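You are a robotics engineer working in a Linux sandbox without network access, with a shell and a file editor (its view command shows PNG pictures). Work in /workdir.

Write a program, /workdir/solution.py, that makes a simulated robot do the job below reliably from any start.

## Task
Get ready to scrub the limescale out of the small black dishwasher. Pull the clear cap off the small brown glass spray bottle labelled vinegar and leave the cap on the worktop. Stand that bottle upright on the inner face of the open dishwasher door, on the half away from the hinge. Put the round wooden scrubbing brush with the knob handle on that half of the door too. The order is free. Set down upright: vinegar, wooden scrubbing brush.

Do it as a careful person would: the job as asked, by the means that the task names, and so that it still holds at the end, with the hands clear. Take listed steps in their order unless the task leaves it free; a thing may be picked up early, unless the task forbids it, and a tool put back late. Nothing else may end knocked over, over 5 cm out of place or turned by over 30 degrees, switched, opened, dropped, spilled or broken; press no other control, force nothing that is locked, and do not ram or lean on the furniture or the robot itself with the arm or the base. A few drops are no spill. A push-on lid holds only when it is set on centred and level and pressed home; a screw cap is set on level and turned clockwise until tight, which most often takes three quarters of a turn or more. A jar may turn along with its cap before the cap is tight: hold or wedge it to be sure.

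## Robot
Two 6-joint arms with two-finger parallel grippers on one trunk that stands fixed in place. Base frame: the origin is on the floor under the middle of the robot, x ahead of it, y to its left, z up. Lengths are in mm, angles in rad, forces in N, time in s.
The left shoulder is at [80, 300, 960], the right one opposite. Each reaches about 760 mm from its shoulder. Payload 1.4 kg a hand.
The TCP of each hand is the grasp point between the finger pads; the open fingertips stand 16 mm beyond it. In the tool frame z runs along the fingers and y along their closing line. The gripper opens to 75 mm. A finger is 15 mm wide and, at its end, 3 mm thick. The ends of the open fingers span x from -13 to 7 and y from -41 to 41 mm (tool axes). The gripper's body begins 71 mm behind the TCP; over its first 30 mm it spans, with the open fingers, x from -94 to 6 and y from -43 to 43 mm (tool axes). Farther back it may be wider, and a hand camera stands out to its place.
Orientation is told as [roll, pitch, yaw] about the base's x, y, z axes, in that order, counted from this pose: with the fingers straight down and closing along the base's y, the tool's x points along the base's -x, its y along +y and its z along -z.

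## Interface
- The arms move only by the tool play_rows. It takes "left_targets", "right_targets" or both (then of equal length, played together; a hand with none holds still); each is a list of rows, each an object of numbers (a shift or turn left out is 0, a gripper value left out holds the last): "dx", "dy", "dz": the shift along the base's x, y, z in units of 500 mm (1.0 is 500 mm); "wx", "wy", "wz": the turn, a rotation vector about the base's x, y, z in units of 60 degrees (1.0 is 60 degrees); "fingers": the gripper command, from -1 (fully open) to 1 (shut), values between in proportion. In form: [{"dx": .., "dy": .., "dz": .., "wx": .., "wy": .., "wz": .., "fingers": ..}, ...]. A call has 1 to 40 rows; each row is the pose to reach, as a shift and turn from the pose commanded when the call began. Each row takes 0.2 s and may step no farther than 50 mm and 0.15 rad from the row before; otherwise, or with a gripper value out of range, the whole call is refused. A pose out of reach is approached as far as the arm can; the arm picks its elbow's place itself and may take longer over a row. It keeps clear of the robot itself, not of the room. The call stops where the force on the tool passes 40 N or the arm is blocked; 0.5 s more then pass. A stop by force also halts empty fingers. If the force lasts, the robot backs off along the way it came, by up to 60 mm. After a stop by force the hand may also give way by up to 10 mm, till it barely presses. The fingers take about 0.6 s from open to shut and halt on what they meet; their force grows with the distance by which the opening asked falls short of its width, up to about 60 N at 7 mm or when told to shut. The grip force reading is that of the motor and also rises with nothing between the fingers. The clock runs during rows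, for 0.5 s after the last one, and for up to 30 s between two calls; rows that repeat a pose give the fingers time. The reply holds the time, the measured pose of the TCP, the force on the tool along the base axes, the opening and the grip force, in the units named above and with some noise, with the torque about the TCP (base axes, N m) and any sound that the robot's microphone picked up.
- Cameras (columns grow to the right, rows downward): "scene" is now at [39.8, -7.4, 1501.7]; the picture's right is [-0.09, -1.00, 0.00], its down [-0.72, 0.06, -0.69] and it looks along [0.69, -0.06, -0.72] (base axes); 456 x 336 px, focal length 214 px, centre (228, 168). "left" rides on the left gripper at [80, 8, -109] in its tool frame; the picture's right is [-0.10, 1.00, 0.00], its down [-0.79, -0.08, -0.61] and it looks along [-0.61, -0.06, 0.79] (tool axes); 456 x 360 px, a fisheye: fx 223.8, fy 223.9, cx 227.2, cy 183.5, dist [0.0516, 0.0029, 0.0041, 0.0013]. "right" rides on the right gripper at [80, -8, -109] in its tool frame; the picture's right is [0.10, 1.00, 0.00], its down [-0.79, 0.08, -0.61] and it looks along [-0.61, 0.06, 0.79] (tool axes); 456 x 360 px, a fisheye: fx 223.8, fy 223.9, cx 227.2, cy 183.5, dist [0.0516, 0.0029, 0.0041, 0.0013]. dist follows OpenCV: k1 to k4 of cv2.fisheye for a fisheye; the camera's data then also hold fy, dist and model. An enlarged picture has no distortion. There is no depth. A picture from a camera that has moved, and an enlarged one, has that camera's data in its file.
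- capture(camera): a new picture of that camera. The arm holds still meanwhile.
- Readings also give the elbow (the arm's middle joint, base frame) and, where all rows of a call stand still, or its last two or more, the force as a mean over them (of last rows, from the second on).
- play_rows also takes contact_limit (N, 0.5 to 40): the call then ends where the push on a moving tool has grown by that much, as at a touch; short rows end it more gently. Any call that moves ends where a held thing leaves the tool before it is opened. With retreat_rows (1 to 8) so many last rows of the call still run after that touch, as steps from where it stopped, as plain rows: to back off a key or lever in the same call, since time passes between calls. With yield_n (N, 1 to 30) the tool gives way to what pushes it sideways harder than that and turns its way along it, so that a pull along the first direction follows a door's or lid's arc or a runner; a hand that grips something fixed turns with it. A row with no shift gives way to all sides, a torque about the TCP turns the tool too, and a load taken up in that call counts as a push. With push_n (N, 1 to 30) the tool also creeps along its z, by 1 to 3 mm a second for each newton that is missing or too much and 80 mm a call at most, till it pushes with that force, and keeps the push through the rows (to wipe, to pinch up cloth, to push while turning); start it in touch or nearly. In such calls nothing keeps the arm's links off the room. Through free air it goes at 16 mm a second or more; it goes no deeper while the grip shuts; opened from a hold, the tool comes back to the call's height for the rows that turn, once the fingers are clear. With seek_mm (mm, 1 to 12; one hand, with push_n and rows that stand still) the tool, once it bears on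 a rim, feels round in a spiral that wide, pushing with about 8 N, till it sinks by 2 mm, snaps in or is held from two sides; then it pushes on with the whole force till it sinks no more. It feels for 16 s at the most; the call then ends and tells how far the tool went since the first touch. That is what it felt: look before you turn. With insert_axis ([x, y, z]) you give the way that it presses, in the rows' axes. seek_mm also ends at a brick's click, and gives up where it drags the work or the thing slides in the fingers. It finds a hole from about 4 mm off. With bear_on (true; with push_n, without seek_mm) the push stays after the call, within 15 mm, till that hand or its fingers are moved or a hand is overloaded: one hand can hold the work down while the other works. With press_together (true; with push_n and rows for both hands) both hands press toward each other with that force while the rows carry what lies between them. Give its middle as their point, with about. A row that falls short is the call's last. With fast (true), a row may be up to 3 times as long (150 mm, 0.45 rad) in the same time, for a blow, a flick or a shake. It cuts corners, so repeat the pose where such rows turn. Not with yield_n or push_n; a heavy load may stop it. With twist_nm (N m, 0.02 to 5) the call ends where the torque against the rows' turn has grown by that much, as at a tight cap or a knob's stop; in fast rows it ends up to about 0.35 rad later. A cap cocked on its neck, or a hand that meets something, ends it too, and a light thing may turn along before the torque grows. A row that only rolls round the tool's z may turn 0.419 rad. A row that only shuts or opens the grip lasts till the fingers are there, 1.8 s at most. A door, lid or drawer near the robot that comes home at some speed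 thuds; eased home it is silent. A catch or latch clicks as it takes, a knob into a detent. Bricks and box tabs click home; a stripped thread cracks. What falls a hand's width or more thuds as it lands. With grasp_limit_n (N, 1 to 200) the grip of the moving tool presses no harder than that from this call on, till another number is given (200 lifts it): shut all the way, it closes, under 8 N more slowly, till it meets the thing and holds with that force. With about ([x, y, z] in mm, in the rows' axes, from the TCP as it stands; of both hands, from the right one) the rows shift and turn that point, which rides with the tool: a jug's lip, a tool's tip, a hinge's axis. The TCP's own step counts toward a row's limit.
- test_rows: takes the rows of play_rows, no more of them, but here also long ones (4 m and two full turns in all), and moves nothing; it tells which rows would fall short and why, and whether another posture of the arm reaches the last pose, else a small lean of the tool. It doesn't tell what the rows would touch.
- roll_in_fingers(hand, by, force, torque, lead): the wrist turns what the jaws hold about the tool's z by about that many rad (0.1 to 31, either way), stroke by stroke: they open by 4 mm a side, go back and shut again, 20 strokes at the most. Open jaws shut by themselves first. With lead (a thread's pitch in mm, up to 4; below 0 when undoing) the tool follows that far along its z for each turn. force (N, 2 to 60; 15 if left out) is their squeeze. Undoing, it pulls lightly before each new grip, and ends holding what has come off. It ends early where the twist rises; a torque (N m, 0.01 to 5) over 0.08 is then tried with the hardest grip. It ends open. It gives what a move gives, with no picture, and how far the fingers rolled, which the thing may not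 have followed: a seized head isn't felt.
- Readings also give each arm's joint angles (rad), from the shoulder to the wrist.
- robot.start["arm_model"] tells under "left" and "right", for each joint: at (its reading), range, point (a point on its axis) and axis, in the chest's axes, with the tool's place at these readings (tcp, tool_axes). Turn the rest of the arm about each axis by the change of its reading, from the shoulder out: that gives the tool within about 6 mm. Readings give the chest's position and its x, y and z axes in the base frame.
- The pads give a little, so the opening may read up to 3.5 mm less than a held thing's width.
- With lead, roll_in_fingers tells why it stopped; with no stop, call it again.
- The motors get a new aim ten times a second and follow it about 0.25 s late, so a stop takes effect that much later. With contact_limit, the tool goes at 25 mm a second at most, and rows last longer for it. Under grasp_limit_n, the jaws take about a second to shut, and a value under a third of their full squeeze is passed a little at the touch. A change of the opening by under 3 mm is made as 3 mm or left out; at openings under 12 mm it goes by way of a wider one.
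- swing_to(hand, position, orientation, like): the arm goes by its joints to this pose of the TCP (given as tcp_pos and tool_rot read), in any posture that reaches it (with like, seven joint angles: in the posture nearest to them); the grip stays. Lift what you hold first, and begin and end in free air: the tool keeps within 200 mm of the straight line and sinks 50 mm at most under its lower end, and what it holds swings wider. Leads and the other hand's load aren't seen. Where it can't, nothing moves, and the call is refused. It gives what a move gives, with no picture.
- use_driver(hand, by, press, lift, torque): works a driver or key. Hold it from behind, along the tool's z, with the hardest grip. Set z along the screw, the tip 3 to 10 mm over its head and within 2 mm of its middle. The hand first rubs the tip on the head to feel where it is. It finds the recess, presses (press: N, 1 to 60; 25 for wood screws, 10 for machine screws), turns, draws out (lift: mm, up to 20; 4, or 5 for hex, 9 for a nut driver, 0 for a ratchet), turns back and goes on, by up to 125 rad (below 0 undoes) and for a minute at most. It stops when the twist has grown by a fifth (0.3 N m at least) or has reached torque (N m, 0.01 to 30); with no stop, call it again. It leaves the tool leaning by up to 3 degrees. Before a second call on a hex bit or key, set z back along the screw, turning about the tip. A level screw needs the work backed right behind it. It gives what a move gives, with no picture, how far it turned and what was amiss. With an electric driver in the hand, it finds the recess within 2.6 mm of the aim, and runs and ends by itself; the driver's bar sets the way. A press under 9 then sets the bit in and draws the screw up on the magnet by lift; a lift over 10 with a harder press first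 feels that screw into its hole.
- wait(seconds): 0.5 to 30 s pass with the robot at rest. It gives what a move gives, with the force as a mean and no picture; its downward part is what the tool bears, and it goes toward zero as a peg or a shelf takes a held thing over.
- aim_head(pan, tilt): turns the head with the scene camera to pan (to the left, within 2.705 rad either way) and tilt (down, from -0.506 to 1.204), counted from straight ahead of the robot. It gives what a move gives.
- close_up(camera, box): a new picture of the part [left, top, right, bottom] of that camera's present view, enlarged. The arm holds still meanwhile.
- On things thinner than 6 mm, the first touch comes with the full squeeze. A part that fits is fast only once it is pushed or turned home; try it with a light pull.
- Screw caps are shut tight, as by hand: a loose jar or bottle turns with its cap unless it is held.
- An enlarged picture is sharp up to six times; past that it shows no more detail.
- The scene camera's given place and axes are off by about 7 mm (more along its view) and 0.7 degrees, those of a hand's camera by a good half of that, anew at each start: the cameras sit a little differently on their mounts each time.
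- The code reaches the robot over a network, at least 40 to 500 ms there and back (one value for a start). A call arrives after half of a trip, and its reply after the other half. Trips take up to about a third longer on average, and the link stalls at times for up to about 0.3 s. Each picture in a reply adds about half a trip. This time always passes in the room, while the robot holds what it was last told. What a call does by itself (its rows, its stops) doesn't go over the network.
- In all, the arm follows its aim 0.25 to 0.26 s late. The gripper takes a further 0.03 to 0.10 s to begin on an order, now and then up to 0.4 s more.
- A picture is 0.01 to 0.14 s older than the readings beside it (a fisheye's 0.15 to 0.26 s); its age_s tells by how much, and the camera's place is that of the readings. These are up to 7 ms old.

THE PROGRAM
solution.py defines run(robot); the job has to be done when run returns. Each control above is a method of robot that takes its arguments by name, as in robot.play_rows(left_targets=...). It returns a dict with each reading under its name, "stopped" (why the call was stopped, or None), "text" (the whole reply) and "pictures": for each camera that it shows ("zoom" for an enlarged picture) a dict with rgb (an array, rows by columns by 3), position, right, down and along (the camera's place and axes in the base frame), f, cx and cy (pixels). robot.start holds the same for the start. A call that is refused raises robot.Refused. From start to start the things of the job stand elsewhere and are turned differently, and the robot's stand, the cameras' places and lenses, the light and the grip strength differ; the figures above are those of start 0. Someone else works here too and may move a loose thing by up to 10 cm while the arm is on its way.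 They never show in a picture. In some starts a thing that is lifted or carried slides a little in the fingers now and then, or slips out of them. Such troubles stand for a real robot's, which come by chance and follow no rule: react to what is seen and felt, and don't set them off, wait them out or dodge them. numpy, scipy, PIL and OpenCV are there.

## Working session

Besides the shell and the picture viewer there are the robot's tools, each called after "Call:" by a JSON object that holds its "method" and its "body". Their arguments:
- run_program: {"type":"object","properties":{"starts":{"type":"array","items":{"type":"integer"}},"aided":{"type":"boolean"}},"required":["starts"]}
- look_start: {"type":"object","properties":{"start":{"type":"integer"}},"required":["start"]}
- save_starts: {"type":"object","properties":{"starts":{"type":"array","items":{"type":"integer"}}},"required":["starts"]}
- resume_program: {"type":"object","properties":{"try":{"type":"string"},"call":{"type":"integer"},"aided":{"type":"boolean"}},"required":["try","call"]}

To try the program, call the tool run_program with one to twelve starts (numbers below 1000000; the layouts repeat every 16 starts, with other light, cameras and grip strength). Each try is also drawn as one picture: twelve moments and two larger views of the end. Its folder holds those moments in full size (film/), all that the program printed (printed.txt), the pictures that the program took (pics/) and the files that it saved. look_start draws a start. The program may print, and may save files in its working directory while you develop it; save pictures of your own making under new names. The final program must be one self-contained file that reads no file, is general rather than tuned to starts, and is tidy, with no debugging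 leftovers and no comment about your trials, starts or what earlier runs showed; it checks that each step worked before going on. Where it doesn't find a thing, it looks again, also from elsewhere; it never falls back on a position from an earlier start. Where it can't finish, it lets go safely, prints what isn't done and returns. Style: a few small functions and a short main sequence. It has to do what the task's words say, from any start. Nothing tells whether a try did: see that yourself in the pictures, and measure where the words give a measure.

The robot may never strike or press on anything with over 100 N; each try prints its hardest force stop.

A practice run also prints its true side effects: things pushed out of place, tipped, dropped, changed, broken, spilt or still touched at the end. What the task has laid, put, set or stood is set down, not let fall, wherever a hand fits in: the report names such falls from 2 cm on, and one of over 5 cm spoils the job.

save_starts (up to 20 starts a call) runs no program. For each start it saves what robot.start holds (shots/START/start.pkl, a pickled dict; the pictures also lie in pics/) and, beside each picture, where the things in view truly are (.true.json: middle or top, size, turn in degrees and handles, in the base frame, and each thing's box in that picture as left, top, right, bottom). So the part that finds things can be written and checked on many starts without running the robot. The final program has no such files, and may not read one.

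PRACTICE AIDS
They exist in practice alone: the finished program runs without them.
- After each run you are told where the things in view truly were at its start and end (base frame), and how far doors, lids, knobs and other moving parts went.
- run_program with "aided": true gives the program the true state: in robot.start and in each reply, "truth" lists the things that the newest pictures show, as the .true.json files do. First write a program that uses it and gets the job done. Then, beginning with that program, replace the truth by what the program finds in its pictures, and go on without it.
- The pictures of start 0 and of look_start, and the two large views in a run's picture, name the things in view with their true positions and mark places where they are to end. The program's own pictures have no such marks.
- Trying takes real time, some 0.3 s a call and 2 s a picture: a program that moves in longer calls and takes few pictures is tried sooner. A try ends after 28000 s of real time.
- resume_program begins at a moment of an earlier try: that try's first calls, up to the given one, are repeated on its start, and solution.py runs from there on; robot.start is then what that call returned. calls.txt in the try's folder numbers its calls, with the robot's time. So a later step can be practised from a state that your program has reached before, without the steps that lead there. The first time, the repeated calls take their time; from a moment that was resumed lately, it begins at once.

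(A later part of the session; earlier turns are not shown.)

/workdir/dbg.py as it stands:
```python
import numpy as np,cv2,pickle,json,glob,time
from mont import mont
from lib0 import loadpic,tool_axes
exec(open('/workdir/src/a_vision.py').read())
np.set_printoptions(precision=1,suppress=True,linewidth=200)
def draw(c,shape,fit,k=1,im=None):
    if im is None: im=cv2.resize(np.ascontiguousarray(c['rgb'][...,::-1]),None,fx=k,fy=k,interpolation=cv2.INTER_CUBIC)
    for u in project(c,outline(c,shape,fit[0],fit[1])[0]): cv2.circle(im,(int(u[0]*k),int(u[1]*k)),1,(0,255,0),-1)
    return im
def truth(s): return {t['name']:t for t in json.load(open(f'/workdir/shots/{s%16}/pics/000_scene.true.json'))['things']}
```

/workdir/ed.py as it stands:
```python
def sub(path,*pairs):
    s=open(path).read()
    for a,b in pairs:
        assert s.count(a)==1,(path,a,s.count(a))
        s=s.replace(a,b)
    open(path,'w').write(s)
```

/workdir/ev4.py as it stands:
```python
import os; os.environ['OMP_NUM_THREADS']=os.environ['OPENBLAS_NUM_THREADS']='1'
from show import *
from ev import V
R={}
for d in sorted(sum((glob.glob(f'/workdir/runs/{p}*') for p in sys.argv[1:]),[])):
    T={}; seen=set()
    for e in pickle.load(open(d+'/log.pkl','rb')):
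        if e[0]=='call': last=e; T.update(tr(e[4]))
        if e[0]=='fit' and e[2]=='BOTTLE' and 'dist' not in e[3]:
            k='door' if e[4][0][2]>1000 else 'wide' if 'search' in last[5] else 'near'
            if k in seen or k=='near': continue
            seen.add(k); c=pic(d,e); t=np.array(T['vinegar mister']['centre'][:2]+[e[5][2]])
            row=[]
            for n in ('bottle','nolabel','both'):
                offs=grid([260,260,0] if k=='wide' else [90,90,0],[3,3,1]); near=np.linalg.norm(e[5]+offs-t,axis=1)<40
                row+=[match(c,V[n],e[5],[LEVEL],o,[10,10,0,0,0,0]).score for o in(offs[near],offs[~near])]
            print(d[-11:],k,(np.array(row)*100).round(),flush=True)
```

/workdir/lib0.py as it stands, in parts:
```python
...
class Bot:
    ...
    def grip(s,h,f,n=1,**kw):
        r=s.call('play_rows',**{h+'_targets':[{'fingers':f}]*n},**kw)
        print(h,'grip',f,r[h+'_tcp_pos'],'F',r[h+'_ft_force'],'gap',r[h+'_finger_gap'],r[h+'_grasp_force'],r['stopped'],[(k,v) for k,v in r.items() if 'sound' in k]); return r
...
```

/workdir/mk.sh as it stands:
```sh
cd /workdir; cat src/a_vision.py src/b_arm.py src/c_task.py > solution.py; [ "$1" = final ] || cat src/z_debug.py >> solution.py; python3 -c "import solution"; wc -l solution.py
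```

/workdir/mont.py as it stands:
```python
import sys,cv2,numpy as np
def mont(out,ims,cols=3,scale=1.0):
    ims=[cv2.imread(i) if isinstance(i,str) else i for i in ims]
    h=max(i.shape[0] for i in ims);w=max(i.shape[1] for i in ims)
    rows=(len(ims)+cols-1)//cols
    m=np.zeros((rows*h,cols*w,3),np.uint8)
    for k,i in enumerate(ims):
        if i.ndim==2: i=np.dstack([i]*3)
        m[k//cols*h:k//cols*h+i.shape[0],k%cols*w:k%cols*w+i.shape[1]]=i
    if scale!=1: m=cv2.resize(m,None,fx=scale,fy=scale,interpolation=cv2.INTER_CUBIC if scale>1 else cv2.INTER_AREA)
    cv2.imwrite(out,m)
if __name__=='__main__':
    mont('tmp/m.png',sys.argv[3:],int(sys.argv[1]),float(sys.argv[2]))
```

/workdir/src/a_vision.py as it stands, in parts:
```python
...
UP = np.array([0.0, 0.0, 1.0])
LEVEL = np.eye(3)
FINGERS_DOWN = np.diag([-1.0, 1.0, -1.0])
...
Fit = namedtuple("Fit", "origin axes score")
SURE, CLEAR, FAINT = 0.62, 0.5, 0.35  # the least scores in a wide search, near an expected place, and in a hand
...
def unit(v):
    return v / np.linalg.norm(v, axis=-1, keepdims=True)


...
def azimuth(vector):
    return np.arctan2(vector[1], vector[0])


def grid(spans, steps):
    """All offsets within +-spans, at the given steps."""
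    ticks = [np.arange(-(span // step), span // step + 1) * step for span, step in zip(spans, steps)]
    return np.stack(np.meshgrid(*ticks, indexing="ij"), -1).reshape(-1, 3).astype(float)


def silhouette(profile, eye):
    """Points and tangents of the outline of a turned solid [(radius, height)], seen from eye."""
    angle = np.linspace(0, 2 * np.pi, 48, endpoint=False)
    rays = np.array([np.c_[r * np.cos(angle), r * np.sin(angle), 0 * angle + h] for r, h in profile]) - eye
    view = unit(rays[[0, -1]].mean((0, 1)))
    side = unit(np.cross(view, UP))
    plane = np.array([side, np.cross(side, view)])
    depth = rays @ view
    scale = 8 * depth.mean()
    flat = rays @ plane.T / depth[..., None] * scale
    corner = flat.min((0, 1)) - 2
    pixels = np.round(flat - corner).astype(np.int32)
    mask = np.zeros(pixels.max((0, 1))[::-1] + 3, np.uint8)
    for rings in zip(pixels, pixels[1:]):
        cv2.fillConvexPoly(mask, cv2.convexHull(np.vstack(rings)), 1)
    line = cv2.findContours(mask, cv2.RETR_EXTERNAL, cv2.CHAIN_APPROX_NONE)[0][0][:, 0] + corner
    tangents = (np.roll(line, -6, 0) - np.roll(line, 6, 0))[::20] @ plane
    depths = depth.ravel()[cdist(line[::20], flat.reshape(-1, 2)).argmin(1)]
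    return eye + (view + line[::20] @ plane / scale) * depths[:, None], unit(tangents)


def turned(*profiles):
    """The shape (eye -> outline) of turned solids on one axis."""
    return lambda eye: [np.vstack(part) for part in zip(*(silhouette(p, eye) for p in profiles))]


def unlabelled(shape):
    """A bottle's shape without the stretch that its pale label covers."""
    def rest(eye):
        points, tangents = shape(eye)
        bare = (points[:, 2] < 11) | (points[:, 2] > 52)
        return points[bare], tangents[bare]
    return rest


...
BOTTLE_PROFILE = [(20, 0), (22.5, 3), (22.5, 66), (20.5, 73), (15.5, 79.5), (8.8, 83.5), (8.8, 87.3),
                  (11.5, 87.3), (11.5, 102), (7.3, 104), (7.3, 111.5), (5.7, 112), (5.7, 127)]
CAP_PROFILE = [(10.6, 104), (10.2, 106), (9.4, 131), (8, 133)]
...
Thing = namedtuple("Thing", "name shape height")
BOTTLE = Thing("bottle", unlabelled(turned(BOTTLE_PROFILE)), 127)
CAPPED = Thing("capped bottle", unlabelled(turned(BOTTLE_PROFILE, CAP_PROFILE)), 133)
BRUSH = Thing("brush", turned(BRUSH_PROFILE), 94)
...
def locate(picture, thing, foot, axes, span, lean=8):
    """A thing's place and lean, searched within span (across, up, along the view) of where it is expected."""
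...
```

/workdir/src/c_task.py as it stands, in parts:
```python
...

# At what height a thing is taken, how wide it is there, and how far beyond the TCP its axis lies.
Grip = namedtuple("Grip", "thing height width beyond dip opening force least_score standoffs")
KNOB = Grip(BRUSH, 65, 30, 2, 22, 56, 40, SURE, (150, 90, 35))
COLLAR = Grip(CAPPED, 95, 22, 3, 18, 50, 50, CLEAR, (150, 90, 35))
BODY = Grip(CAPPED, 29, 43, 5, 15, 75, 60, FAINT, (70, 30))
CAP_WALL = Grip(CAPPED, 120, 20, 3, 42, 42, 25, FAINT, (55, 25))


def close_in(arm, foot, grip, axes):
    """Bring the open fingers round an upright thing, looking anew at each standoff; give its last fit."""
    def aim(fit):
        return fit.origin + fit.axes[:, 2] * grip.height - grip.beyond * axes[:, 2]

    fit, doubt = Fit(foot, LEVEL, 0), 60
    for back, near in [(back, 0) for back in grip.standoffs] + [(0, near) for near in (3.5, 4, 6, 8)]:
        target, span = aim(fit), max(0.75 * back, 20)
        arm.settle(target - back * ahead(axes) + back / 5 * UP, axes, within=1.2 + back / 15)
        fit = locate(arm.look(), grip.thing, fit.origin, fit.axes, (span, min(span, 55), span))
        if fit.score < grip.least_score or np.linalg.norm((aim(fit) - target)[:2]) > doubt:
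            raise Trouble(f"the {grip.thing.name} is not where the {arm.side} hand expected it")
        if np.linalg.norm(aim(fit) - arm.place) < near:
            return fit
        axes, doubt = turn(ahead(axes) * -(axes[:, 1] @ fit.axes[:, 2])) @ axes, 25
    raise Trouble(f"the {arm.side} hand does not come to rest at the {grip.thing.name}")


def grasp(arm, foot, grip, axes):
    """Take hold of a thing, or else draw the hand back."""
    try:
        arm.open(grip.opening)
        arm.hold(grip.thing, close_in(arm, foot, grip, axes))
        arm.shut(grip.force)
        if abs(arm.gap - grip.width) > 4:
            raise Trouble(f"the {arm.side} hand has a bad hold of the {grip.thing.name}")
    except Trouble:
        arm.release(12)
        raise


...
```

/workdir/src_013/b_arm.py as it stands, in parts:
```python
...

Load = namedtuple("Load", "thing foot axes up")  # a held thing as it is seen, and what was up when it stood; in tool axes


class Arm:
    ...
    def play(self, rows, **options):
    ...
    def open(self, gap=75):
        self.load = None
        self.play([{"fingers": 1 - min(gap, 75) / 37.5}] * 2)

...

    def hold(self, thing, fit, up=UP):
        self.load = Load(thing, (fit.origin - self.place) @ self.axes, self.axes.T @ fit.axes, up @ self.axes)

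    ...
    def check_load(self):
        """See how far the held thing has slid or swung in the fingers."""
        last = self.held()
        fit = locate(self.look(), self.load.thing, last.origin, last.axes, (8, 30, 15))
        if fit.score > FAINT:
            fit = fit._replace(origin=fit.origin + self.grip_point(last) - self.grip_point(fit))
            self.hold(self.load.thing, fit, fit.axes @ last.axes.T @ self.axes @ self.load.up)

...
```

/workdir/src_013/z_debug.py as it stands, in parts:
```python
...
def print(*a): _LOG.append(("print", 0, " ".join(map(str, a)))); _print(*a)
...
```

View /workdir/tmp/m.png

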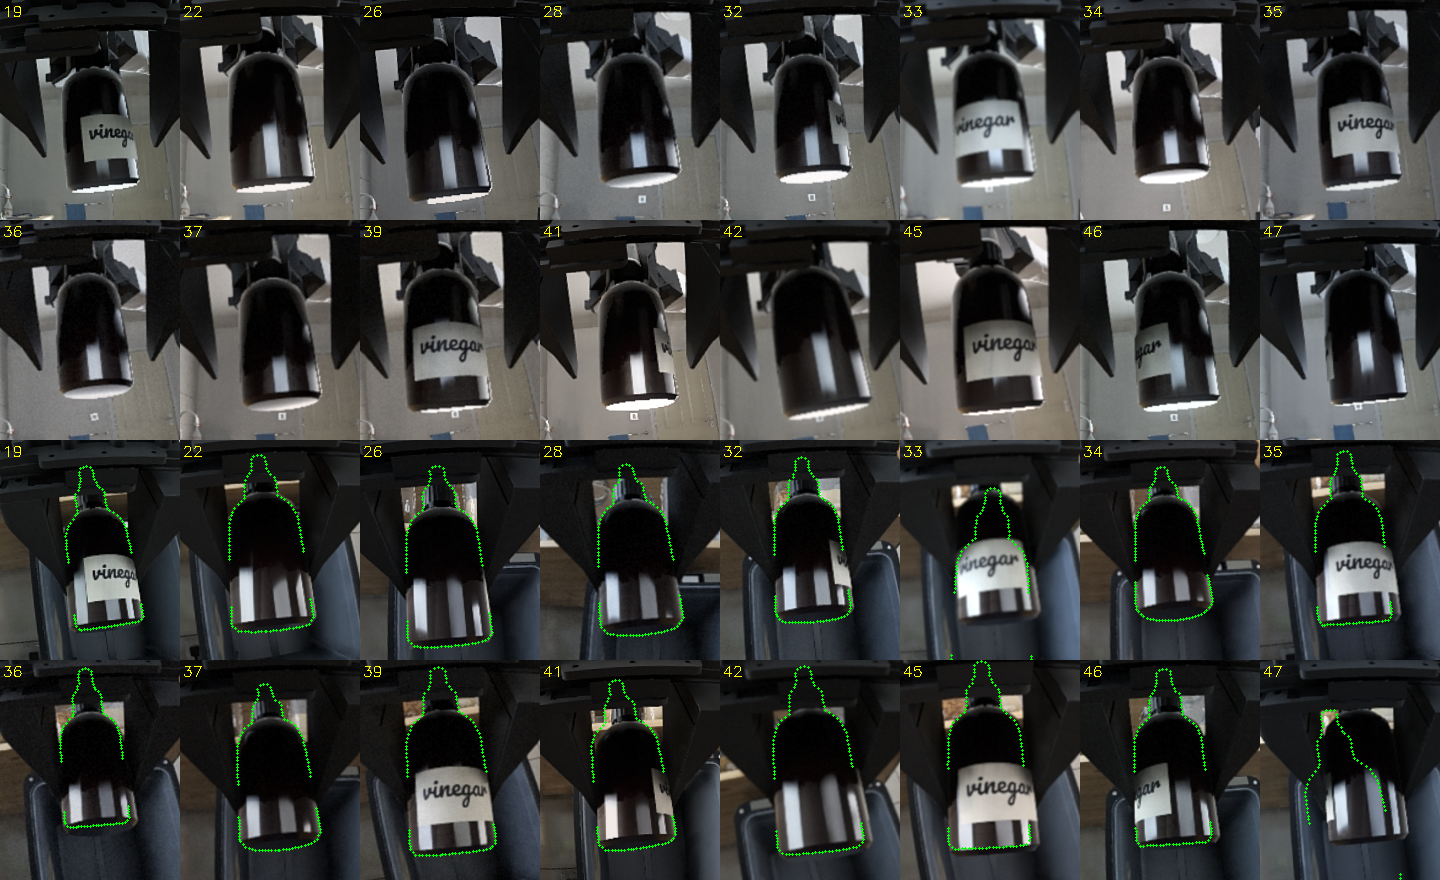

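```bash
cd /workdir && cat > ev6.py <<'E'
import os; os.environ['OMP_NUM_THREADS']=os.environ['OPENBLAS_NUM_THREADS']='1'
from dbg import *
import sys
from multiprocessing import Pool
S=pickle.load(open('tmp/set2.pkl','rb'))
def model(profiles,lo=11,hi=52,rim=0,top=200):
    base=turned(*profiles)
    def f(eye):
        p,t=base(eye); m=(p[:,2]<lo)|(p[:,2]>hi)
        if eye[2]<0: m&=p[:,2]<top
        p,t=p[m],t[m]
        if rim and eye[2]<0:
            a=azimuth(eye)+np.linspace(-1.2,1.2,20); r=np.c_[np.cos(a),np.sin(a),0*a]
            p,t=np.r_[p,rim*r],np.r_[t,np.cross(UP,r)]
        return p,t
    return f
B=[BOTTLE_PROFILE,CAP_PROFILE]
V={'now':model(B),'rim20':model(B,rim=20),'rim20full':model(B,0,0,20),'rim19full':model(B,0,0,19),'rim21full':model(B,0,0,21),'rimfulltop':model(B,0,0,20,84),'rimtop':model(B,rim=20,top=84)}
def one(a):
    run,n=a; cv2.setNumThreads(1); R=[r for r in S if r['run']==run and r['key']=='over'][-6:]; f=Fit(R[0]['fit'][0],LEVEL,0); out=[]
    for r in R:
        f=locate(r['pic'],Thing('b',V[n],133),r['fit'][0],f.axes,(20,20,20)); T=r['T']
        c=np.array(T['vinegar mister']['centre']); out.append(np.r_[f.origin+f.axes[:,2]*29-c,np.degrees(f.axes[:2,2]),f.score])
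    out=np.array(out); return np.c_[np.diff(out[:,:5],axis=0),out[1:,5]]
if __name__=='__main__':
  with Pool(2) as P:
    for n in sys.argv[1:] or V:
        R=np.vstack(P.map(one,[(r,n) for r in sorted({r['run'] for r in S}) if r!='013_start15']))
        print(n,'rms',np.sqrt((R[:,:5]**2).mean(0)),'mean',R[:,:3].mean(0),'jump',np.percentile(np.linalg.norm(R[:,:3],axis=1),[50,90,98,100]),'score',np.percentile(R[:,5]*100,[0,10,50]),flush=True)
E
timeout 570 python3 ev6.py
```

```text
now rms [2.1 9.4 3.9 1.9 3.2] mean [0.2 1.1 0.7] jump [ 4.9  9.2 21.5 73.8] score [31.4 46.9 51.5]
rim20 rms [1.9 8.7 2.8 1.8 2.2] mean [0.3 0.2 0.7] jump [ 5.  10.3 14.6 65.2] score [34.6 44.1 53.6]
rim20full rms [2.  9.3 2.7 0.9 2.5] mean [0.2 0.9 0.4] jump [ 4.3 12.2 20.2 67.3] score [42.1 47.2 57.4]
rim19full rms [1.9 9.1 2.9 1.  2.4] mean [0.2 0.5 0.6] jump [ 4.1 10.5 18.2 68.2] score [42.7 48.  56.7]
rim21full rms [ 2.1 10.7  2.7  1.3  2.5] mean [0.1 1.1 0.4] jump [ 4.2 11.5 37.  75.2] score [43.4 48.2 57.1]
rimfulltop rms [ 2.4 14.   4.5  0.8  2.6] mean [0.  3.2 0.4] jump [ 4.1 26.6 39.2 67.8] score [41.  55.3 82.7]
rimtop rms [ 2.4 13.3  4.2  1.5  2.3] mean [0.2 2.6 0.7] jump [ 3.7 27.2 38.7 65.1] score [42.2 60.5 85.5]
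```

```bash
cd /workdir && python3 - <<'E'
from ed import sub
sub('ev6.py',('if eye[2]<0: m&=p[:,2]<top','m&=p[:,2]<top'),
("'rimtop':model(B,rim=20,top=84)}","'rimtop':model(B,rim=20,top=84),'fulltop':model(B,0,0,0,84),'rim19top':model(B,0,0,19,84),'rim18top':model(B,0,0,18,84)}"),
("out=np.array(out); return","""out=np.array(out)
    for r,j,s in zip(R[1:],np.diff(out[:,:3],axis=0),zip(out[:,5],out[1:,5])):
        if n=='rimfulltop' and np.linalg.norm(j)>9: print(run,r['call'],j,np.array(s)*100,(r['fit'][0]-r['tcp']).round())
    return"""))
E
timeout 570 python3 ev6.py rimfulltop rimtop fulltop rim19top rim18top
```

```text
rimfulltop rms [ 2.2 14.4  3.   0.6  2.7] mean [-0.   4.1  0.6] jump [ 4.2 26.9 36.6 68.2] score [68.5 76.2 83.2]
rimtop rms [1.9 8.6 2.6 0.9 2.7] mean [0.2 0.6 0.8] jump [ 4.1  9.  23.3 65.4] score [73.8 79.3 85.2]
fulltop rms [ 2.  13.7  3.3  0.6  3.1] mean [-0.   4.3  0.3] jump [ 4.6 26.  38.5 68.9] score [69.4 76.  82.1]
rim19top rms [ 2.1 14.2  3.3  0.7  2.6] mean [-0.   4.2  0.4] jump [ 4.6 26.9 36.5 68.6] score [66.7 75.8 83. ]
rim18top rms [ 2.  14.8  3.4  0.7  2.7] mean [0.  4.2 0.4] jump [ 4.8 26.9 36.7 68.5] score [66.7 75.5 83.1]
```

```bash
cd /workdir && timeout 570 python3 -u ev6.py rimfulltop | cut -c1-100 | head -24
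```

```text
013_start1 60 [-3.6 31.3  1.7] [78.2 88.2] [ -5. -41. -30.]
013_start9 94 [  6.6 -35.1   2.9] [87.3 79. ] [  4. -71. -32.]
013_start9 101 [-6.9 67.6 -5.6] [79.  82.6] [-10. -81. -34.]
013_start9 104 [  2.5 -25.7   3.2] [82.6 86.5] [ -2. -42. -30.]
013_start9 106 [ 0.6 14.4 -0.5] [86.5 79.4] [  2. -13. -31.]
013_start12 87 [  7.2 -18.    4.5] [86.7 86.9] [  1. -32. -31.]
013_start12 90 [-1.  26.8 -7.2] [86.9 83.4] [ -2.  -1. -36.]
014_start0 105 [-0.4  8.8 -4.5] [78.  78.8] [ -0.   7. -26.]
013_start6 61 [-5.1 37.4 -0.5] [87.9 89.2] [ -3. -28. -25.]
014_start15 88 [-0.9 24.5  0.1] [82.4 76.8] [  1. -33. -35.]
014_start2 87 [  3.6 -34.2   7.4] [83.6 88.9] [  1. -45. -29.]
014_start2 92 [-0.  18.1  1.6] [88.9 74.6] [ -1.   0. -34.]
015_start13 70 [ -0.7 -12.6   2.5] [74.  71.3] [  4. -10. -31.]
014_start5 129 [ 2.  -9.3  2.9] [86.3 88.3] [ -2. -41. -35.]
015_start14 92 [  2.3 -13.8   4.8] [75.3 84.2] [ -3. -35. -33.]
015_start14 97 [-2.2 19.2 -4.6] [84.2 70.8] [  2.   2. -26.]
015_start14 113 [  1.3 -13.8   6.7] [72.3 68.5] [  1.  -3. -33.]
014_start8 86 [ 2.1 17.2 -0.3] [85.8 86.4] [  0. -30. -40.]
014_start8 93 [-2.6 24.8 -5.6] [86.4 76.7] [ -1.   5. -34.]
015_start17 79 [-4.3 30.1  2.5] [78.2 86.5] [ -3. -45. -30.]
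015_start11 83 [ 1.  25.1  3.6] [82.3 82.6] [  1. -35. -31.]
015_start22 83 [ -2.6 -19.7   8.1] [84.2 87.6] [ -5. -36. -28.]
015_start22 86 [-2.6 23.  -5.7] [87.6 87.2] [ -0.  -1. -30.]
015_start26 102 [ 1.  11.2  8.7] [82.3 84.8] [  1. -38. -34.]
```

```bash
cd /workdir && cat > tmp/q.py <<'E'
import sys; sys.path.insert(0,'.')
from ev6 import *
ims=[]
for r in [r for r in S if r['run']=='014_start8' and r['key']=='over'][:3]:
    for n in('rimtop','rimfulltop'):
        f=locate(r['pic'],Thing('b',V[n],133),r['fit'][0],LEVEL,(20,20,20)); print(r['call'],n,f.origin,round(f.score,2),r['fit'][0],r['T']['vinegar mister']['centre'])
        ims.append(np.ascontiguousarray(draw(r['pic'],V[n],f,2)[::-1,::-1][160:560,340:580]))
cv2.imwrite('tmp/m.png',np.hstack(ims))
E
python3 tmp/q.py
```

```text
83 rimtop [ 279.2  -38.1 1041.7] 0.85 [ 279.3  -42.3 1043. ] [283.0, -28.0, 1094.0]
83 rimfulltop [ 281.6  -73.9 1043.4] 0.86 [ 279.3  -42.3 1043. ] [283.0, -28.0, 1094.0]
86 rimtop [ 281.   -35.4 1041.6] 0.88 [ 281.1  -35.  1041.9] [283.0, -28.0, 1094.0]
86 rimfulltop [ 281.2  -35.1 1041.5] 0.86 [ 281.1  -35.  1041.9] [283.0, -28.0, 1094.0]
93 rimtop [ 280.5  -27.1 1039.2] 0.87 [ 280.1  -23.8 1038.9] [282.0, -28.0, 1094.0]
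93 rimfulltop [ 280.5  -26.5 1039.1] 0.86 [ 280.1  -23.8 1038.9] [282.0, -28.0, 1094.0]
```

View /workdir/tmp/m.png

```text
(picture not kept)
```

```bash
cd /workdir && python3 - <<'E'
from ed import sub
sub('ev6.py',('if rim and eye[2]<0:','if rim:'),("if n=='rimfulltop' and np.linalg.norm(j)>9: print(run,r['call'],j,np.array(s)*100,(r['fit'][0]-r['tcp']).round())","if np.linalg.norm(j)>10.5: print(run[9:],r['call'],j.round(),end='; ',flush=True)"),("if r!='013_start15'","if r[:3]!='013'"),("[-6:]; f=","[-12:]; f="))
E
timeout 570 python3 -u ev6.py now rim20 rimtop | tr -s ' '
```

```text
5 106 [ 0. -9. 9.]; 5 113 [ 0. 15. -9.]; 2 96 [ 3. -17. 13.]; 14 99 [-1. 12. -6.]; 34 113 [-2. 10. -7.]; 34 119 [ 1. -15. 15.]; 34 121 [ -2. 18. -13.]; 41 99 [ 1. 10. -7.]; 36 98 [ 2. -13. 11.]; now rms [1.6 5.3 4.4 1.7 2.8] mean [0.2 0.9 0.6] jump [ 4.6 9.5 20.9 22.8] score [42.3 46.9 51.5]
0 102 [ -1. -10. 7.]; 0 105 [-1. 10. -5.]; 5 135 [ 1. 12. -6.]; 2 92 [ 2. -9. 10.]; 14 99 [-1. 12. -5.]; 14 107 [ 2. -12. 6.]; 26 108 [ 3. 10. -6.]; 19 92 [ 3. -14. 3.]; 19 94 [-3. 16. -3.]; 34 141 [ 1. -9. 6.]; 34 143 [ 1. 15. -5.]; 41 95 [ 0. 9. -5.]; 36 89 [ 2. 13. -0.]; rim20 rms [1.7 5.4 3.1 1.7 2.3] mean [ 0.3 -0.2 0.8] jump [ 4.5 11.3 15.1 16.4] score [41.1 47.2 53.6]
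11 83 [ 2. 29. 4.]; 11 89 [ 4. -10. 9.]; 14 107 [ 3. -13. 3.]; 14 113 [-3. 13. -4.]; 28 81 [ 3. 37. 3.]; 34 113 [-2. 12. -3.]; 34 116 [ 2. -12. 7.]; 34 119 [-2. 17. -5.]; 42 85 [ 0. 13. 8.]; 42 90 [-1. 17. 2.]; rimtop rms [1.6 6.8 2.6 0.8 2.8] mean [0.2 1.6 0.8] jump [ 3.8 9.4 18.2 37.1] score [75.1 81.7 85.9]
```

```bash
cd /workdir && python3 - <<'E'
from ed import sub
sub('src/a_vision.py',
('''def unlabelled(shape):
    """A bottle's shape without the stretch that its pale label covers."""
    def rest(eye):
        points, tangents = shape(eye)
        bare = (points[:, 2] < 11) | (points[:, 2] > 52)
        return points[bare], tangents[bare]
    return rest
''','''def bottle_shape(*profiles):
    """A turned shape without the stretch that a pale label covers, and with the near rim of its base."""
    def shape(eye):
        points, tangents = turned(*profiles)(eye)
        bare = (points[:, 2] < 11) | (points[:, 2] > 52)
        rim = circle(azimuth(eye) + np.linspace(-1.2, 1.2, 20))
        return np.r_[points[bare], profiles[0][0][0] * rim], np.r_[tangents[bare], np.cross(UP, rim)]
    return shape
'''),
('''def grid(''','''def circle(angles):
    return np.c_[np.cos(angles), np.sin(angles), 0 * angles]


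def grid('''),
('''    angle = np.linspace(0, 2 * np.pi, 48, endpoint=False)
    rays = np.array([np.c_[r * np.cos(angle), r * np.sin(angle), 0 * angle + h] for r, h in profile]) - eye
''','''    ring = circle(np.linspace(0, 2 * np.pi, 48, endpoint=False))
    rays = np.array([radius * ring + height * UP for radius, height in profile]) - eye
'''),
('unlabelled(turned(BOTTLE_PROFILE))','bottle_shape(BOTTLE_PROFILE)'),
('unlabelled(turned(BOTTLE_PROFILE, CAP_PROFILE))','bottle_shape(BOTTLE_PROFILE, CAP_PROFILE)'))
E
cat > tmp/q.py <<'E'
import sys; sys.path.insert(0,'.')
from ev6 import *
def A(r): return Rotation.from_euler("xyz",r['rot']).as_matrix()@FINGERS_DOWN
def two(run):
    o=[r for r in S if r['run']==run and r['key']=='over'][-1]; f=locate(o['pic'],CAPPED,o['fit'][0],o['fit'][1],(20,20,20))
    foot,ax=(f.origin-o['tcp'])@A(o),A(o).T@f.axes; out=[]
    for i,r in enumerate([r for r in S if r['run']==run and r['key']=='down'][:2]):
        p,a=r['tcp']+A(r)@foot,A(r)@ax; g=locate(r['pic'],BOTTLE,p,a,(8,30,15))
        out.append((i,g.score*100,(g.origin-p)@a[:,2],np.degrees(np.arccos(min(1,g.axes[:,2]@a[:,2])))))
    return out
with Pool(2) as P: R=np.array(sum(P.map(two,sorted({r['run'] for r in S})),[]))
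for i in(0,1): v=R[R[:,0]==i]; print(v[np.argsort(v[:,1]),1:].round().astype(int).T)
E
python3 tmp/q.py; sed -i "s/for n in ('bottle','nolabel','both'):/for n in (0,):/; s/match(c,V\[n\]/match(c,(CAPPED if k=='wide' else BOTTLE).shape/; s/e\[2\]=='BOTTLE' and/e[2] in('BOTTLE','CAPPED') and/; /from ev import V/d" ev4.py; timeout 400 python3 ev4.py 013_start6 015 016 | awk '{print $2,$3,$4}' | sort | tr -d '.' | tr '\n' ' '
```

```text
[[48 51 51 51 51 52 52 52 52 54 55 55 55 56 56 56 57 58 58 58 59 59 59 60 61 61 61 61 61 62 62]
 [-1  2 -1 -1  1 -1  0  0 -2  0  1  0  1 -2  0 -4 -1  1 -1  0  3  0 -9 -1 -1 -1  0  1 -1 -6 -1]
 [ 1  1  1  5  1  2  1  1  3  1  1  0  1  1  1  4  1  1  3  1  1  1  0  2  1  1  1  2  1  1  1]]
[[ 33  35  38  38  39  39  41  42  43  44  44  45  45  45  45  46  47  47  47  47  48  48  48  49  49  50  50  51  51  52  52]
 [ -1  -1   4   1   2  -1  -2   0   4   2  -1   4  -6   2   3   1   0 -31   1   2  -5   0   1   0   2   0  -1  -1   3  -8  -5]
 [  6   1   6   4   3   0   1   1   2   4   1   2   1   3   3   1   0   4   3   1   2   2   3   2   2   3   2   1   1   4   3]]
door [62 26] door [63 43] door [65 24] door [65 41] door [66 33] door [66 39] door [67 24] door [67 31] door [71 43] door [72 21] door [72 26] door [72 36] door [72 39] door [72 47] door [73 27] door [74 25] door [74 28] door [75 31] door [76 25] door [76 37] door [77 26] wide [62 33] wide [62 35] wide [65 34] wide [83 38] wide [84 39] wide [85 37] wide [86 44] wide [87 34] wide [87 37] wide [88 31] wide [88 34] wide [88 34] wide [88 35] wide [89 34] wide [89 34] wide [89 36] wide [90 35] wide [90 43] wide [91 33] wide [91 36] wide [91 37] 
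```

```bash
cd /workdir && python3 - <<'E'
from ed import sub
sub('src/b_arm.py',
('if fit.score > FAINT:','if fit.score > CLEAR:'),
('def hold(self, thing, fit, up=UP):','def hold(self, thing, fit, up):'),
('''Load = namedtuple("Load", "thing foot axes up")  # a held thing as it is seen, and what was up when it stood; in tool axes
''','''# A held thing as it is seen, and the direction that has to point up for it to stand; all in tool axes.
Load = namedtuple("Load", "thing foot axes up")
'''))
sub('src/c_task.py',
('''# At what height a thing is taken, how wide it is there, and how far beyond the TCP its axis lies.
Grip = namedtuple("Grip", "thing height width beyond dip opening force least_score standoffs")
KNOB = Grip(BRUSH, 65, 30, 2, 22, 56, 40, SURE, (150, 90, 35))
COLLAR = Grip(CAPPED, 95, 22, 3, 18, 50, 50, CLEAR, (150, 90, 35))
BODY = Grip(CAPPED, 29, 43, 5, 15, 75, 60, FAINT, (70, 30))
CAP_WALL = Grip(CAPPED, 120, 20, 3, 42, 42, 25, FAINT, (55, 25))
''','''# A thing is taken at this height and width, with its axis that far beyond the TCP, give or take the play.
Grip = namedtuple("Grip", "thing least_score standoffs height width beyond play dip opening force")
KNOB = Grip(BRUSH, SURE, (150, 90, 35), height=65, width=30, beyond=2, play=3.5, dip=22, opening=56, force=10)
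COLLAR = Grip(CAPPED, CLEAR, (150, 90, 35), height=95, width=22, beyond=3, play=3.5, dip=18, opening=50, force=25)
BODY = Grip(CAPPED, FAINT, (70, 30), height=29, width=43, beyond=5, play=5, dip=15, opening=75, force=60)
CAP_WALL = Grip(CAPPED, FAINT, (55, 25), height=120, width=20, beyond=3, play=3.5, dip=42, opening=42, force=25)
'''),
('''[(0, near) for near in (3.5, 4, 6, 8)]''','''[(0, grip.play * k) for k in (1, 1.3, 1.8, 2.4)]'''),
('''        arm.hold(grip.thing, close_in(arm, foot, grip, axes))
''','''        fit = close_in(arm, foot, grip, axes)
        arm.hold(grip.thing, fit, unit(UP + fit.axes[:, 2]))
'''))
E
sh mk.sh
```

```text
718 solution.py
```

Call:
{"method": "run_program", "body": {"starts": [32,35,10,34,47], "aided": true}}

```text
start 32: the program ran to its end; ended at 308 s after 190 calls; force stops 0; side effects: none; picture: runs/017_start32/film.png
truly, at the start (base frame, mm): vinegar mister middle [757.0, -175.0, 915.0], turned -176.0 degrees; open dishwasher door top [555.0, 201.0, 1008.0], turned 0.0 degrees; wooden scrubbing brush middle [600.0, -200.0, 907.0], turned 0.0 degrees; dishwasher door middle [631.0, 200.0, 987.0], turned to 89.0 degrees (shut 0.0, open 89.0)
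truly, at the end (base frame, mm): vinegar mister middle [532.0, 260.0, 1064.0], turned -9.0 degrees; open dishwasher door top [555.0, 201.0, 1008.0], turned 0.0 degrees; wooden scrubbing brush middle [542.0, 139.0, 1055.0], turned 33.0 degrees; vinegar mister button middle [533.0, 260.0, 1130.0], slid to -0.0 (shut 0.0, open 4.0); potted plant middle [374.0, 859.0, 1185.0], turned 0.0 degrees
truly, parts that move: dishwasher door turns from 0 (shut) to 89 (open) degrees: 89 at the start, 89 to 89 on the way, 89 at the end; vinegar mister button slides from 0 (shut) to 4 (open) mm: -0 at the start, -0 to -0 on the way, -0 at the end; start key slides from 0 (shut) to 2 (open) mm: -0 at the start, -0 to -0 on the way, -0 at the end; power key slides from 0 (shut) to 2 (open) mm: -0 at the start, -0 to -0 on the way, -0 at the end; top kitchen unit drawer slides from 0 (shut) to 655 (open) mm: 0 at the start, 0 to 0 on the way, 0 at the end; sign slider slides from 0 (shut) to 58 (open) mm: 0 at the start, 0 to 0 on the way, 0 at the end; tub light button slides from 0 (shut) to 2 (open) mm: -0 at the start, -0 to -0 on the way, -0 at the end; water tank slides from 0 (shut) to 200 (open) mm: 0 at the start, 0 to 0 on the way, 0 at the end
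Trouble: the brush is not where the right hand expected it

start 35: the program ran to its end; ended at 332 s after 186 calls; force stops 0; side effects: none; picture: runs/017_start35/film.png
truly, at the start (base frame, mm): vinegar mister middle [657.0, -323.0, 915.0], turned 118.0 degrees; open dishwasher door top [605.0, 151.0, 1008.0], turned 0.0 degrees; wooden scrubbing brush middle [650.0, -250.0, 907.0], turned 0.0 degrees; vinegar mister cap middle [657.0, -323.0, 978.0], turned 118.0 degrees; vinegar mister button middle [657.0, -323.0, 981.0], slid to -0.0 (shut 0.0, open 4.0); dishwasher door middle [681.0, 150.0, 987.0], turned to 89.0 degrees (shut 0.0, open 89.0)
truly, at the end (base frame, mm): vinegar mister middle [588.0, 208.0, 1064.0], turned -66.0 degrees; open dishwasher door top [605.0, 151.0, 1008.0], turned 0.0 degrees; wooden scrubbing brush middle [591.0, 74.0, 1055.0], turned 33.0 degrees; potted plant middle [424.0, 809.0, 1185.0], turned 0.0 degrees; vinegar mister cap middle [657.0, -322.0, 874.0], turned 112.0 degrees; vinegar mister button middle [589.0, 208.0, 1130.0], slid to -0.0 (shut 0.0, open 4.0)
truly, parts that move: vinegar mister button slides from 0 (shut) to 4 (open) mm: -0 at the start, -0 to -0 on the way, -0 at the end; dishwasher door turns from 0 (shut) to 89 (open) degrees: 89 at the start, 89 to 89 on the way, 89 at the end; start key slides from 0 (shut) to 2 (open) mm: -0 at the start, -0 to -0 on the way, -0 at the end; power key slides from 0 (shut) to 2 (open) mm: -0 at the start, -0 to -0 on the way, -0 at the end; top kitchen unit drawer slides from 0 (shut) to 655 (open) mm: 0 at the start, 0 to 0 on the way, 0 at the end; second kitchen unit drawer slides from 0 (shut) to 655 (open) mm: 0 at the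 start, 0 to 0 on the way, 0 at the end; tub light button slides from 0 (shut) to 2 (open) mm: -0 at the start, -0 to -0 on the way, -0 at the end; sign slider slides from 0 (shut) to 58 (open) mm: 0 at the start, 0 to 0 on the way, 0 at the end
Trouble: the brush is not where the right hand expected it

start 10: the program ran to its end; ended at 264 s after 183 calls; force stops 0; side effects: none; picture: runs/017_start10/film.png
truly, at the start (base frame, mm): vinegar mister middle [756.0, -61.0, 915.0], turned -134.0 degrees; open dishwasher door top [455.0, 301.0, 1008.0], turned 0.0 degrees; wooden scrubbing brush middle [500.0, -100.0, 907.0], turned 0.0 degrees; dishwasher door middle [531.0, 300.0, 987.0], turned to 89.0 degrees (shut 0.0, open 89.0); top kitchen unit drawer middle [723.0, -275.0, 733.0], slid to 0.0 (shut 0.0, open 655.0); spray arm middle [745.0, -420.0, 868.0], turned 84.0 degrees; second kitchen unit drawer middle [723.0, -275.0, 600.0], slid to 0.0 (shut 0.0, open 655.0); nail brush middle [815.0, -430.0, 877.0], turned 88.0 degrees; vinegar mister cap middle [756.0, -61.0, 978.0], turned -134.0 degrees; vinegar mister button middle [756.0, -61.0, 981.0], slid to -0.0 (shut 0.0, open 4.0)
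truly, at the end (base frame, mm): vinegar mister middle [441.0, 351.0, 1064.0], turned 28.0 degrees; open dishwasher door top [455.0, 301.0, 1008.0], turned 0.0 degrees; wooden scrubbing brush middle [443.0, 239.0, 1055.0], turned 33.0 degrees; vinegar mister button middle [442.0, 351.0, 1129.0], slid to -0.0 (shut 0.0, open 4.0); dishwasher door middle [531.0, 301.0, 987.0], turned to 89.0 degrees (shut 0.0, open 89.0); spray arm middle [745.0, -420.0, 868.0], turned 84.0 degrees; sponge middle [730.0, -620.0, 876.0]
truly, parts that move: dishwasher door turns from 0 (shut) to 89 (open) degrees: 89 at the start, 89 to 89 on the way, 89 at the end; top kitchen unit drawer slides from 0 (shut) to 655 (open) mm: 0 at the start, 0 to 0 on the way, 0 at the end; second kitchen unit drawer slides from 0 (shut) to 655 (open) mm: 0 at the start, 0 to 0 on the way, 0 at the end; vinegar mister button slides from 0 (shut) to 4 (open) mm: -0 at the start, -0 to -0 on the way, -0 at the end; start key slides from 0 (shut) to 2 (open) mm: -0 at the start, -0 to -0 on the way, -0 at the end; power key slides from 0 (shut) to 2 (open) mm: -0 at the start, -0 to -0 on the way, -0 at the end; sign slider slides from 0 (shut) to 58 (open) mm: 0 at the start, 0 to 0 on the way, 0 at the end; tub light button slides from 0 (shut) to 2 (open) mm: -0 at the start, -0 to -0 on the way, -0 at the end

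start 34: the program ran to its end; ended at 261 s after 196 calls; force stops 0; side effects: none; picture: runs/017_start34/film.png
truly, at the start (base frame, mm): vinegar mister middle [681.0, -214.0, 915.0], turned -37.0 degrees; open dishwasher door top [555.0, 201.0, 1008.0], turned 0.0 degrees; wooden scrubbing brush middle [600.0, -200.0, 907.0], turned 0.0 degrees; vinegar mister cap middle [681.0, -214.0, 978.0], turned -37.0 degrees; dishwasher door middle [631.0, 200.0, 987.0], turned to 89.0 degrees (shut 0.0, open 89.0)
truly, at the end (base frame, mm): vinegar mister middle [522.0, 251.0, 1064.0], turned 135.0 degrees; open dishwasher door top [555.0, 201.0, 1008.0], turned 0.0 degrees; wooden scrubbing brush middle [543.0, 137.0, 1055.0], turned 39.0 degrees; vinegar mister button middle [523.0, 251.0, 1130.0], slid to -0.0 (shut 0.0, open 4.0); potted plant middle [374.0, 859.0, 1185.0], turned 0.0 degrees; vinegar mister cap middle [641.0, -288.0, 874.0], turned -40.0 degrees
truly, parts that move: dishwasher door turns from 0 (shut) to 89 (open) degrees: 89 at the start, 89 to 89 on the way, 89 at the end; vinegar mister button slides from 0 (shut) to 4 (open) mm: -0 at the start, -0 to -0 on the way, -0 at the end; top kitchen unit drawer slides from 0 (shut) to 655 (open) mm: 0 at the start, 0 to 0 on the way, 0 at the end; start key slides from 0 (shut) to 2 (open) mm: -0 at the start, -0 to -0 on the way, -0 at the end; power key slides from 0 (shut) to 2 (open) mm: -0 at the start, -0 to -0 on the way, -0 at the end; second kitchen unit drawer slides from 0 (shut) to 655 (open) mm: 0 at the start, 0 to 0 on the way, 0 at the end; sign slider slides from 0 (shut) to 58 (open) mm: 0 at the start, 0 to 0 on the way, 0 at the end; tub light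 button slides from 0 (shut) to 2 (open) mm: -0 at the start, -0 to -0 on the way, -0 at the end
Trouble: the brush is not where the right hand expected it

start 47: the program ran to its end; ended at 277 s after 169 calls; force stops 0; side effects: none; picture: runs/017_start47/film.png
truly, at the start (base frame, mm): vinegar mister middle [620.0, -229.0, 915.0], turned -12.0 degrees; open dishwasher door top [555.0, 251.0, 1008.0], turned 0.0 degrees; wooden scrubbing brush middle [600.0, -150.0, 907.0], turned 0.0 degrees; vinegar mister cap middle [620.0, -229.0, 978.0], turned -12.0 degrees; vinegar mister button middle [620.0, -229.0, 981.0], slid to -0.0 (shut 0.0, open 4.0); dishwasher door middle [631.0, 250.0, 987.0], turned to 89.0 degrees (shut 0.0, open 89.0)
truly, at the end (base frame, mm): vinegar mister middle [543.0, 307.0, 1064.0], turned 161.0 degrees; open dishwasher door top [555.0, 251.0, 1008.0], turned 0.0 degrees; wooden scrubbing brush middle [555.0, 182.0, 1055.0], turned 44.0 degrees; vinegar mister button middle [544.0, 307.0, 1129.0], slid to -0.0 (shut 0.0, open 4.0); dishwasher door middle [631.0, 251.0, 987.0], turned to 89.0 degrees (shut 0.0, open 89.0); potted plant middle [374.0, 909.0, 1185.0], turned 0.0 degrees
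truly, parts that move: vinegar mister button slides from 0 (shut) to 4 (open) mm: -0 at the start, -0 to -0 on the way, -0 at the end; dishwasher door turns from 0 (shut) to 89 (open) degrees: 89 at the start, 89 to 89 on the way, 89 at the end; start key slides from 0 (shut) to 2 (open) mm: -0 at the start, -0 to -0 on the way, -0 at the end; power key slides from 0 (shut) to 2 (open) mm: -0 at the start, -0 to -0 on the way, -0 at the end; top kitchen unit drawer slides from 0 (shut) to 655 (open) mm: 0 at the start, 0 to 0 on the way, 0 at the end; second kitchen unit drawer slides from 0 (shut) to 655 (open) mm: 0 at the start, 0 to 0 on the way, 0 at the end; sign slider slides from 0 (shut) to 58 (open) mm: 0 at the start, 0 to 0 on the way, 0 at the end; tub light button slides from 0 (shut) to 2 (open) mm: -0 at the start, -0 to -0 on the way, -0 at the end
```

```bash
cd /workdir && python3 stats.py 017 | grep -v "joint 4" | sed -E 's/^( +[rl] [0-9.]+) .*\|/\1/; s/ L \[.*\]//' | tr -s ' \n' ' ' | sed 's/017_/\n/g' | cut -c1-200; echo; cat > replay.py <<'E'
import pickle,sys
run,lo,hi,force=sys.argv[1],*map(int,sys.argv[2:])
C=[(e[2],dict(e[3],**({'grasp_limit_n':force} if 'grasp_limit_n' in e[3] else {}))) for e in pickle.load(open(f'runs/{run}/log.pkl','rb')) if e[0]=='call' and lo<=e[1]<=hi]
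open('solution.py','w').write(f'''C={C+[('wait',dict(seconds=2))]!r}
def run(robot):
    for n,k in C:
        r=getattr(robot,n)(**k)
        if n!='capture': print(r['right_finger_gap'],r['right_grasp_force'],(r['stopped'] or '')[:20],r.get('heard'),[(t['centre'],t['tilt']) for t in r['truth'] if t['name'] in('wooden scrubbing brush',)])
''')
E
python3 replay.py 016_start32 33 37 10; grep -c grasp_limit solution.py; sed -n '32,35p' runs/016_start32/calls.txt | cut -c1-120
```

```text
start10 r 29.7 (1008.0, 3) pull 5 pop F 5.2 43.2 20.1 r 19.5 (860.0, 3) l 43.2 (1008.0, 3) 
start32 r 29.5 (1008.0, 2) pull 5 pop F 6.1 42.8 20.9 r 20.9 (860.0, 7) l 42.1 (1008.0, 2) 
start34 r 29.9 (1009.0, 1) pull 5 pop F 3.9 42.1 20.7 r 20.7 (861.0, 5) l 42.1 (1008.0, 4) 
start35 pull 5 pop F 4.8 43.4 19.5 r 19.5 (860.0, 3) l 43.4 (1008.0, 2) r 29.1 (1008.0, 1) 
start47 r 29.6 (1008.0, 9) pull 5 pop F 3.8 42.9 19.4 r 19.4 (860.0, 3) l 42.9 (1008.0, 3) 

1
32 47.6 s capture
33 50.5 s play_rows
34 52.5 s play_rows
35 55.9 s play_rows
```

Call:
{"method": "resume_program", "body": {"try": "016_start32", "call": 32, "aided": true}}

```text
start 32: the program ran to its end; ended at 65 s after 6 calls; force stops 0; side effects: pot brush is still touched; picture: runs/018_start32/film.png
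truly, at the start (base frame, mm): vinegar mister middle [757.0, -175.0, 915.0], turned -176.0 degrees; open dishwasher door top [555.0, 201.0, 1008.0], turned 0.0 degrees; wooden scrubbing brush middle [600.0, -200.0, 907.0], turned 0.0 degrees; dishwasher door middle [631.0, 200.0, 987.0], turned to 89.0 degrees (shut 0.0, open 89.0)
truly, at the end (base frame, mm): vinegar mister middle [757.0, -175.0, 915.0], turned -176.0 degrees; open dishwasher door top [555.0, 201.0, 1008.0], turned 0.0 degrees; wooden scrubbing brush middle [536.0, 128.0, 1131.0], turned 30.0 degrees; dishwasher door middle [631.0, 200.0, 987.0], turned to 89.0 degrees (shut 0.0, open 89.0); tub light button middle [829.0, 216.0, 1336.0], slid to -0.0 (shut 0.0, open 2.0); potted plant middle [374.0, 859.0, 1185.0], turned 0.0 degrees; sign slider middle [892.0, 23.0, 1278.0], slid to 0.0 (shut 0.0, open 58.0); dishwasher filter middle [885.0, 291.0, 980.0], turned 0.0 degrees; towel roll middle [916.0, -20.0, 1051.0]; dishwasher sign middle [921.0, 28.0, 1278.0], turned 0.0 degrees; water tank middle [877.0, 201.0, 905.0], slid to 0.0 (shut 0.0, open 200.0)
truly, parts that move: dishwasher door turns from 0 (shut) to 89 (open) degrees: 89 at the start, 89 to 89 on the way, 89 at the end; top kitchen unit drawer slides from 0 (shut) to 655 (open) mm: 0 at the start, 0 to 0 on the way, 0 at the end; second kitchen unit drawer slides from 0 (shut) to 655 (open) mm: 0 at the start, 0 to 0 on the way, 0 at the end; start key slides from 0 (shut) to 2 (open) mm: -0 at the start, -0 to -0 on the way, -0 at the end; power key slides from 0 (shut) to 2 (open) mm: -0 at the start, -0 to -0 on the way, -0 at the end; vinegar mister button slides from 0 (shut) to 4 (open) mm: -0 at the start, -0 to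 -0 on the way, -0 at the end; sign slider slides from 0 (shut) to 58 (open) mm: 0 at the start, 0 to 0 on the way, 0 at the end; water tank slides from 0 (shut) to 200 (open) mm: 0 at the start, 0 to 0 on the way, 0 at the end
29.5 9.9  None [([600.0, -200.0, 907.0], 0)]
29.5 10.1  None [([594.0, -201.0, 960.0], 3)]
29.5 9.1  None [([593.0, -201.0, 1145.0], 5)]
28.8 11.7  None [([536.0, 128.0, 1131.0], 5)]
28.8 11.4  None [([536.0, 128.0, 1131.0], 5)]
```

```bash
cd /workdir && sh mk.sh final && awk 'length>120{print FILENAME": "FNR": "length}' solution.py; python3 -m pyflakes solution.py 2>&1 | head -5; grep -n -i "debug\|pickle\|truth\|open(\"" solution.py; cp -r src src_019
```

```text
692 solution.py
python3.13: No module named pyflakes
```

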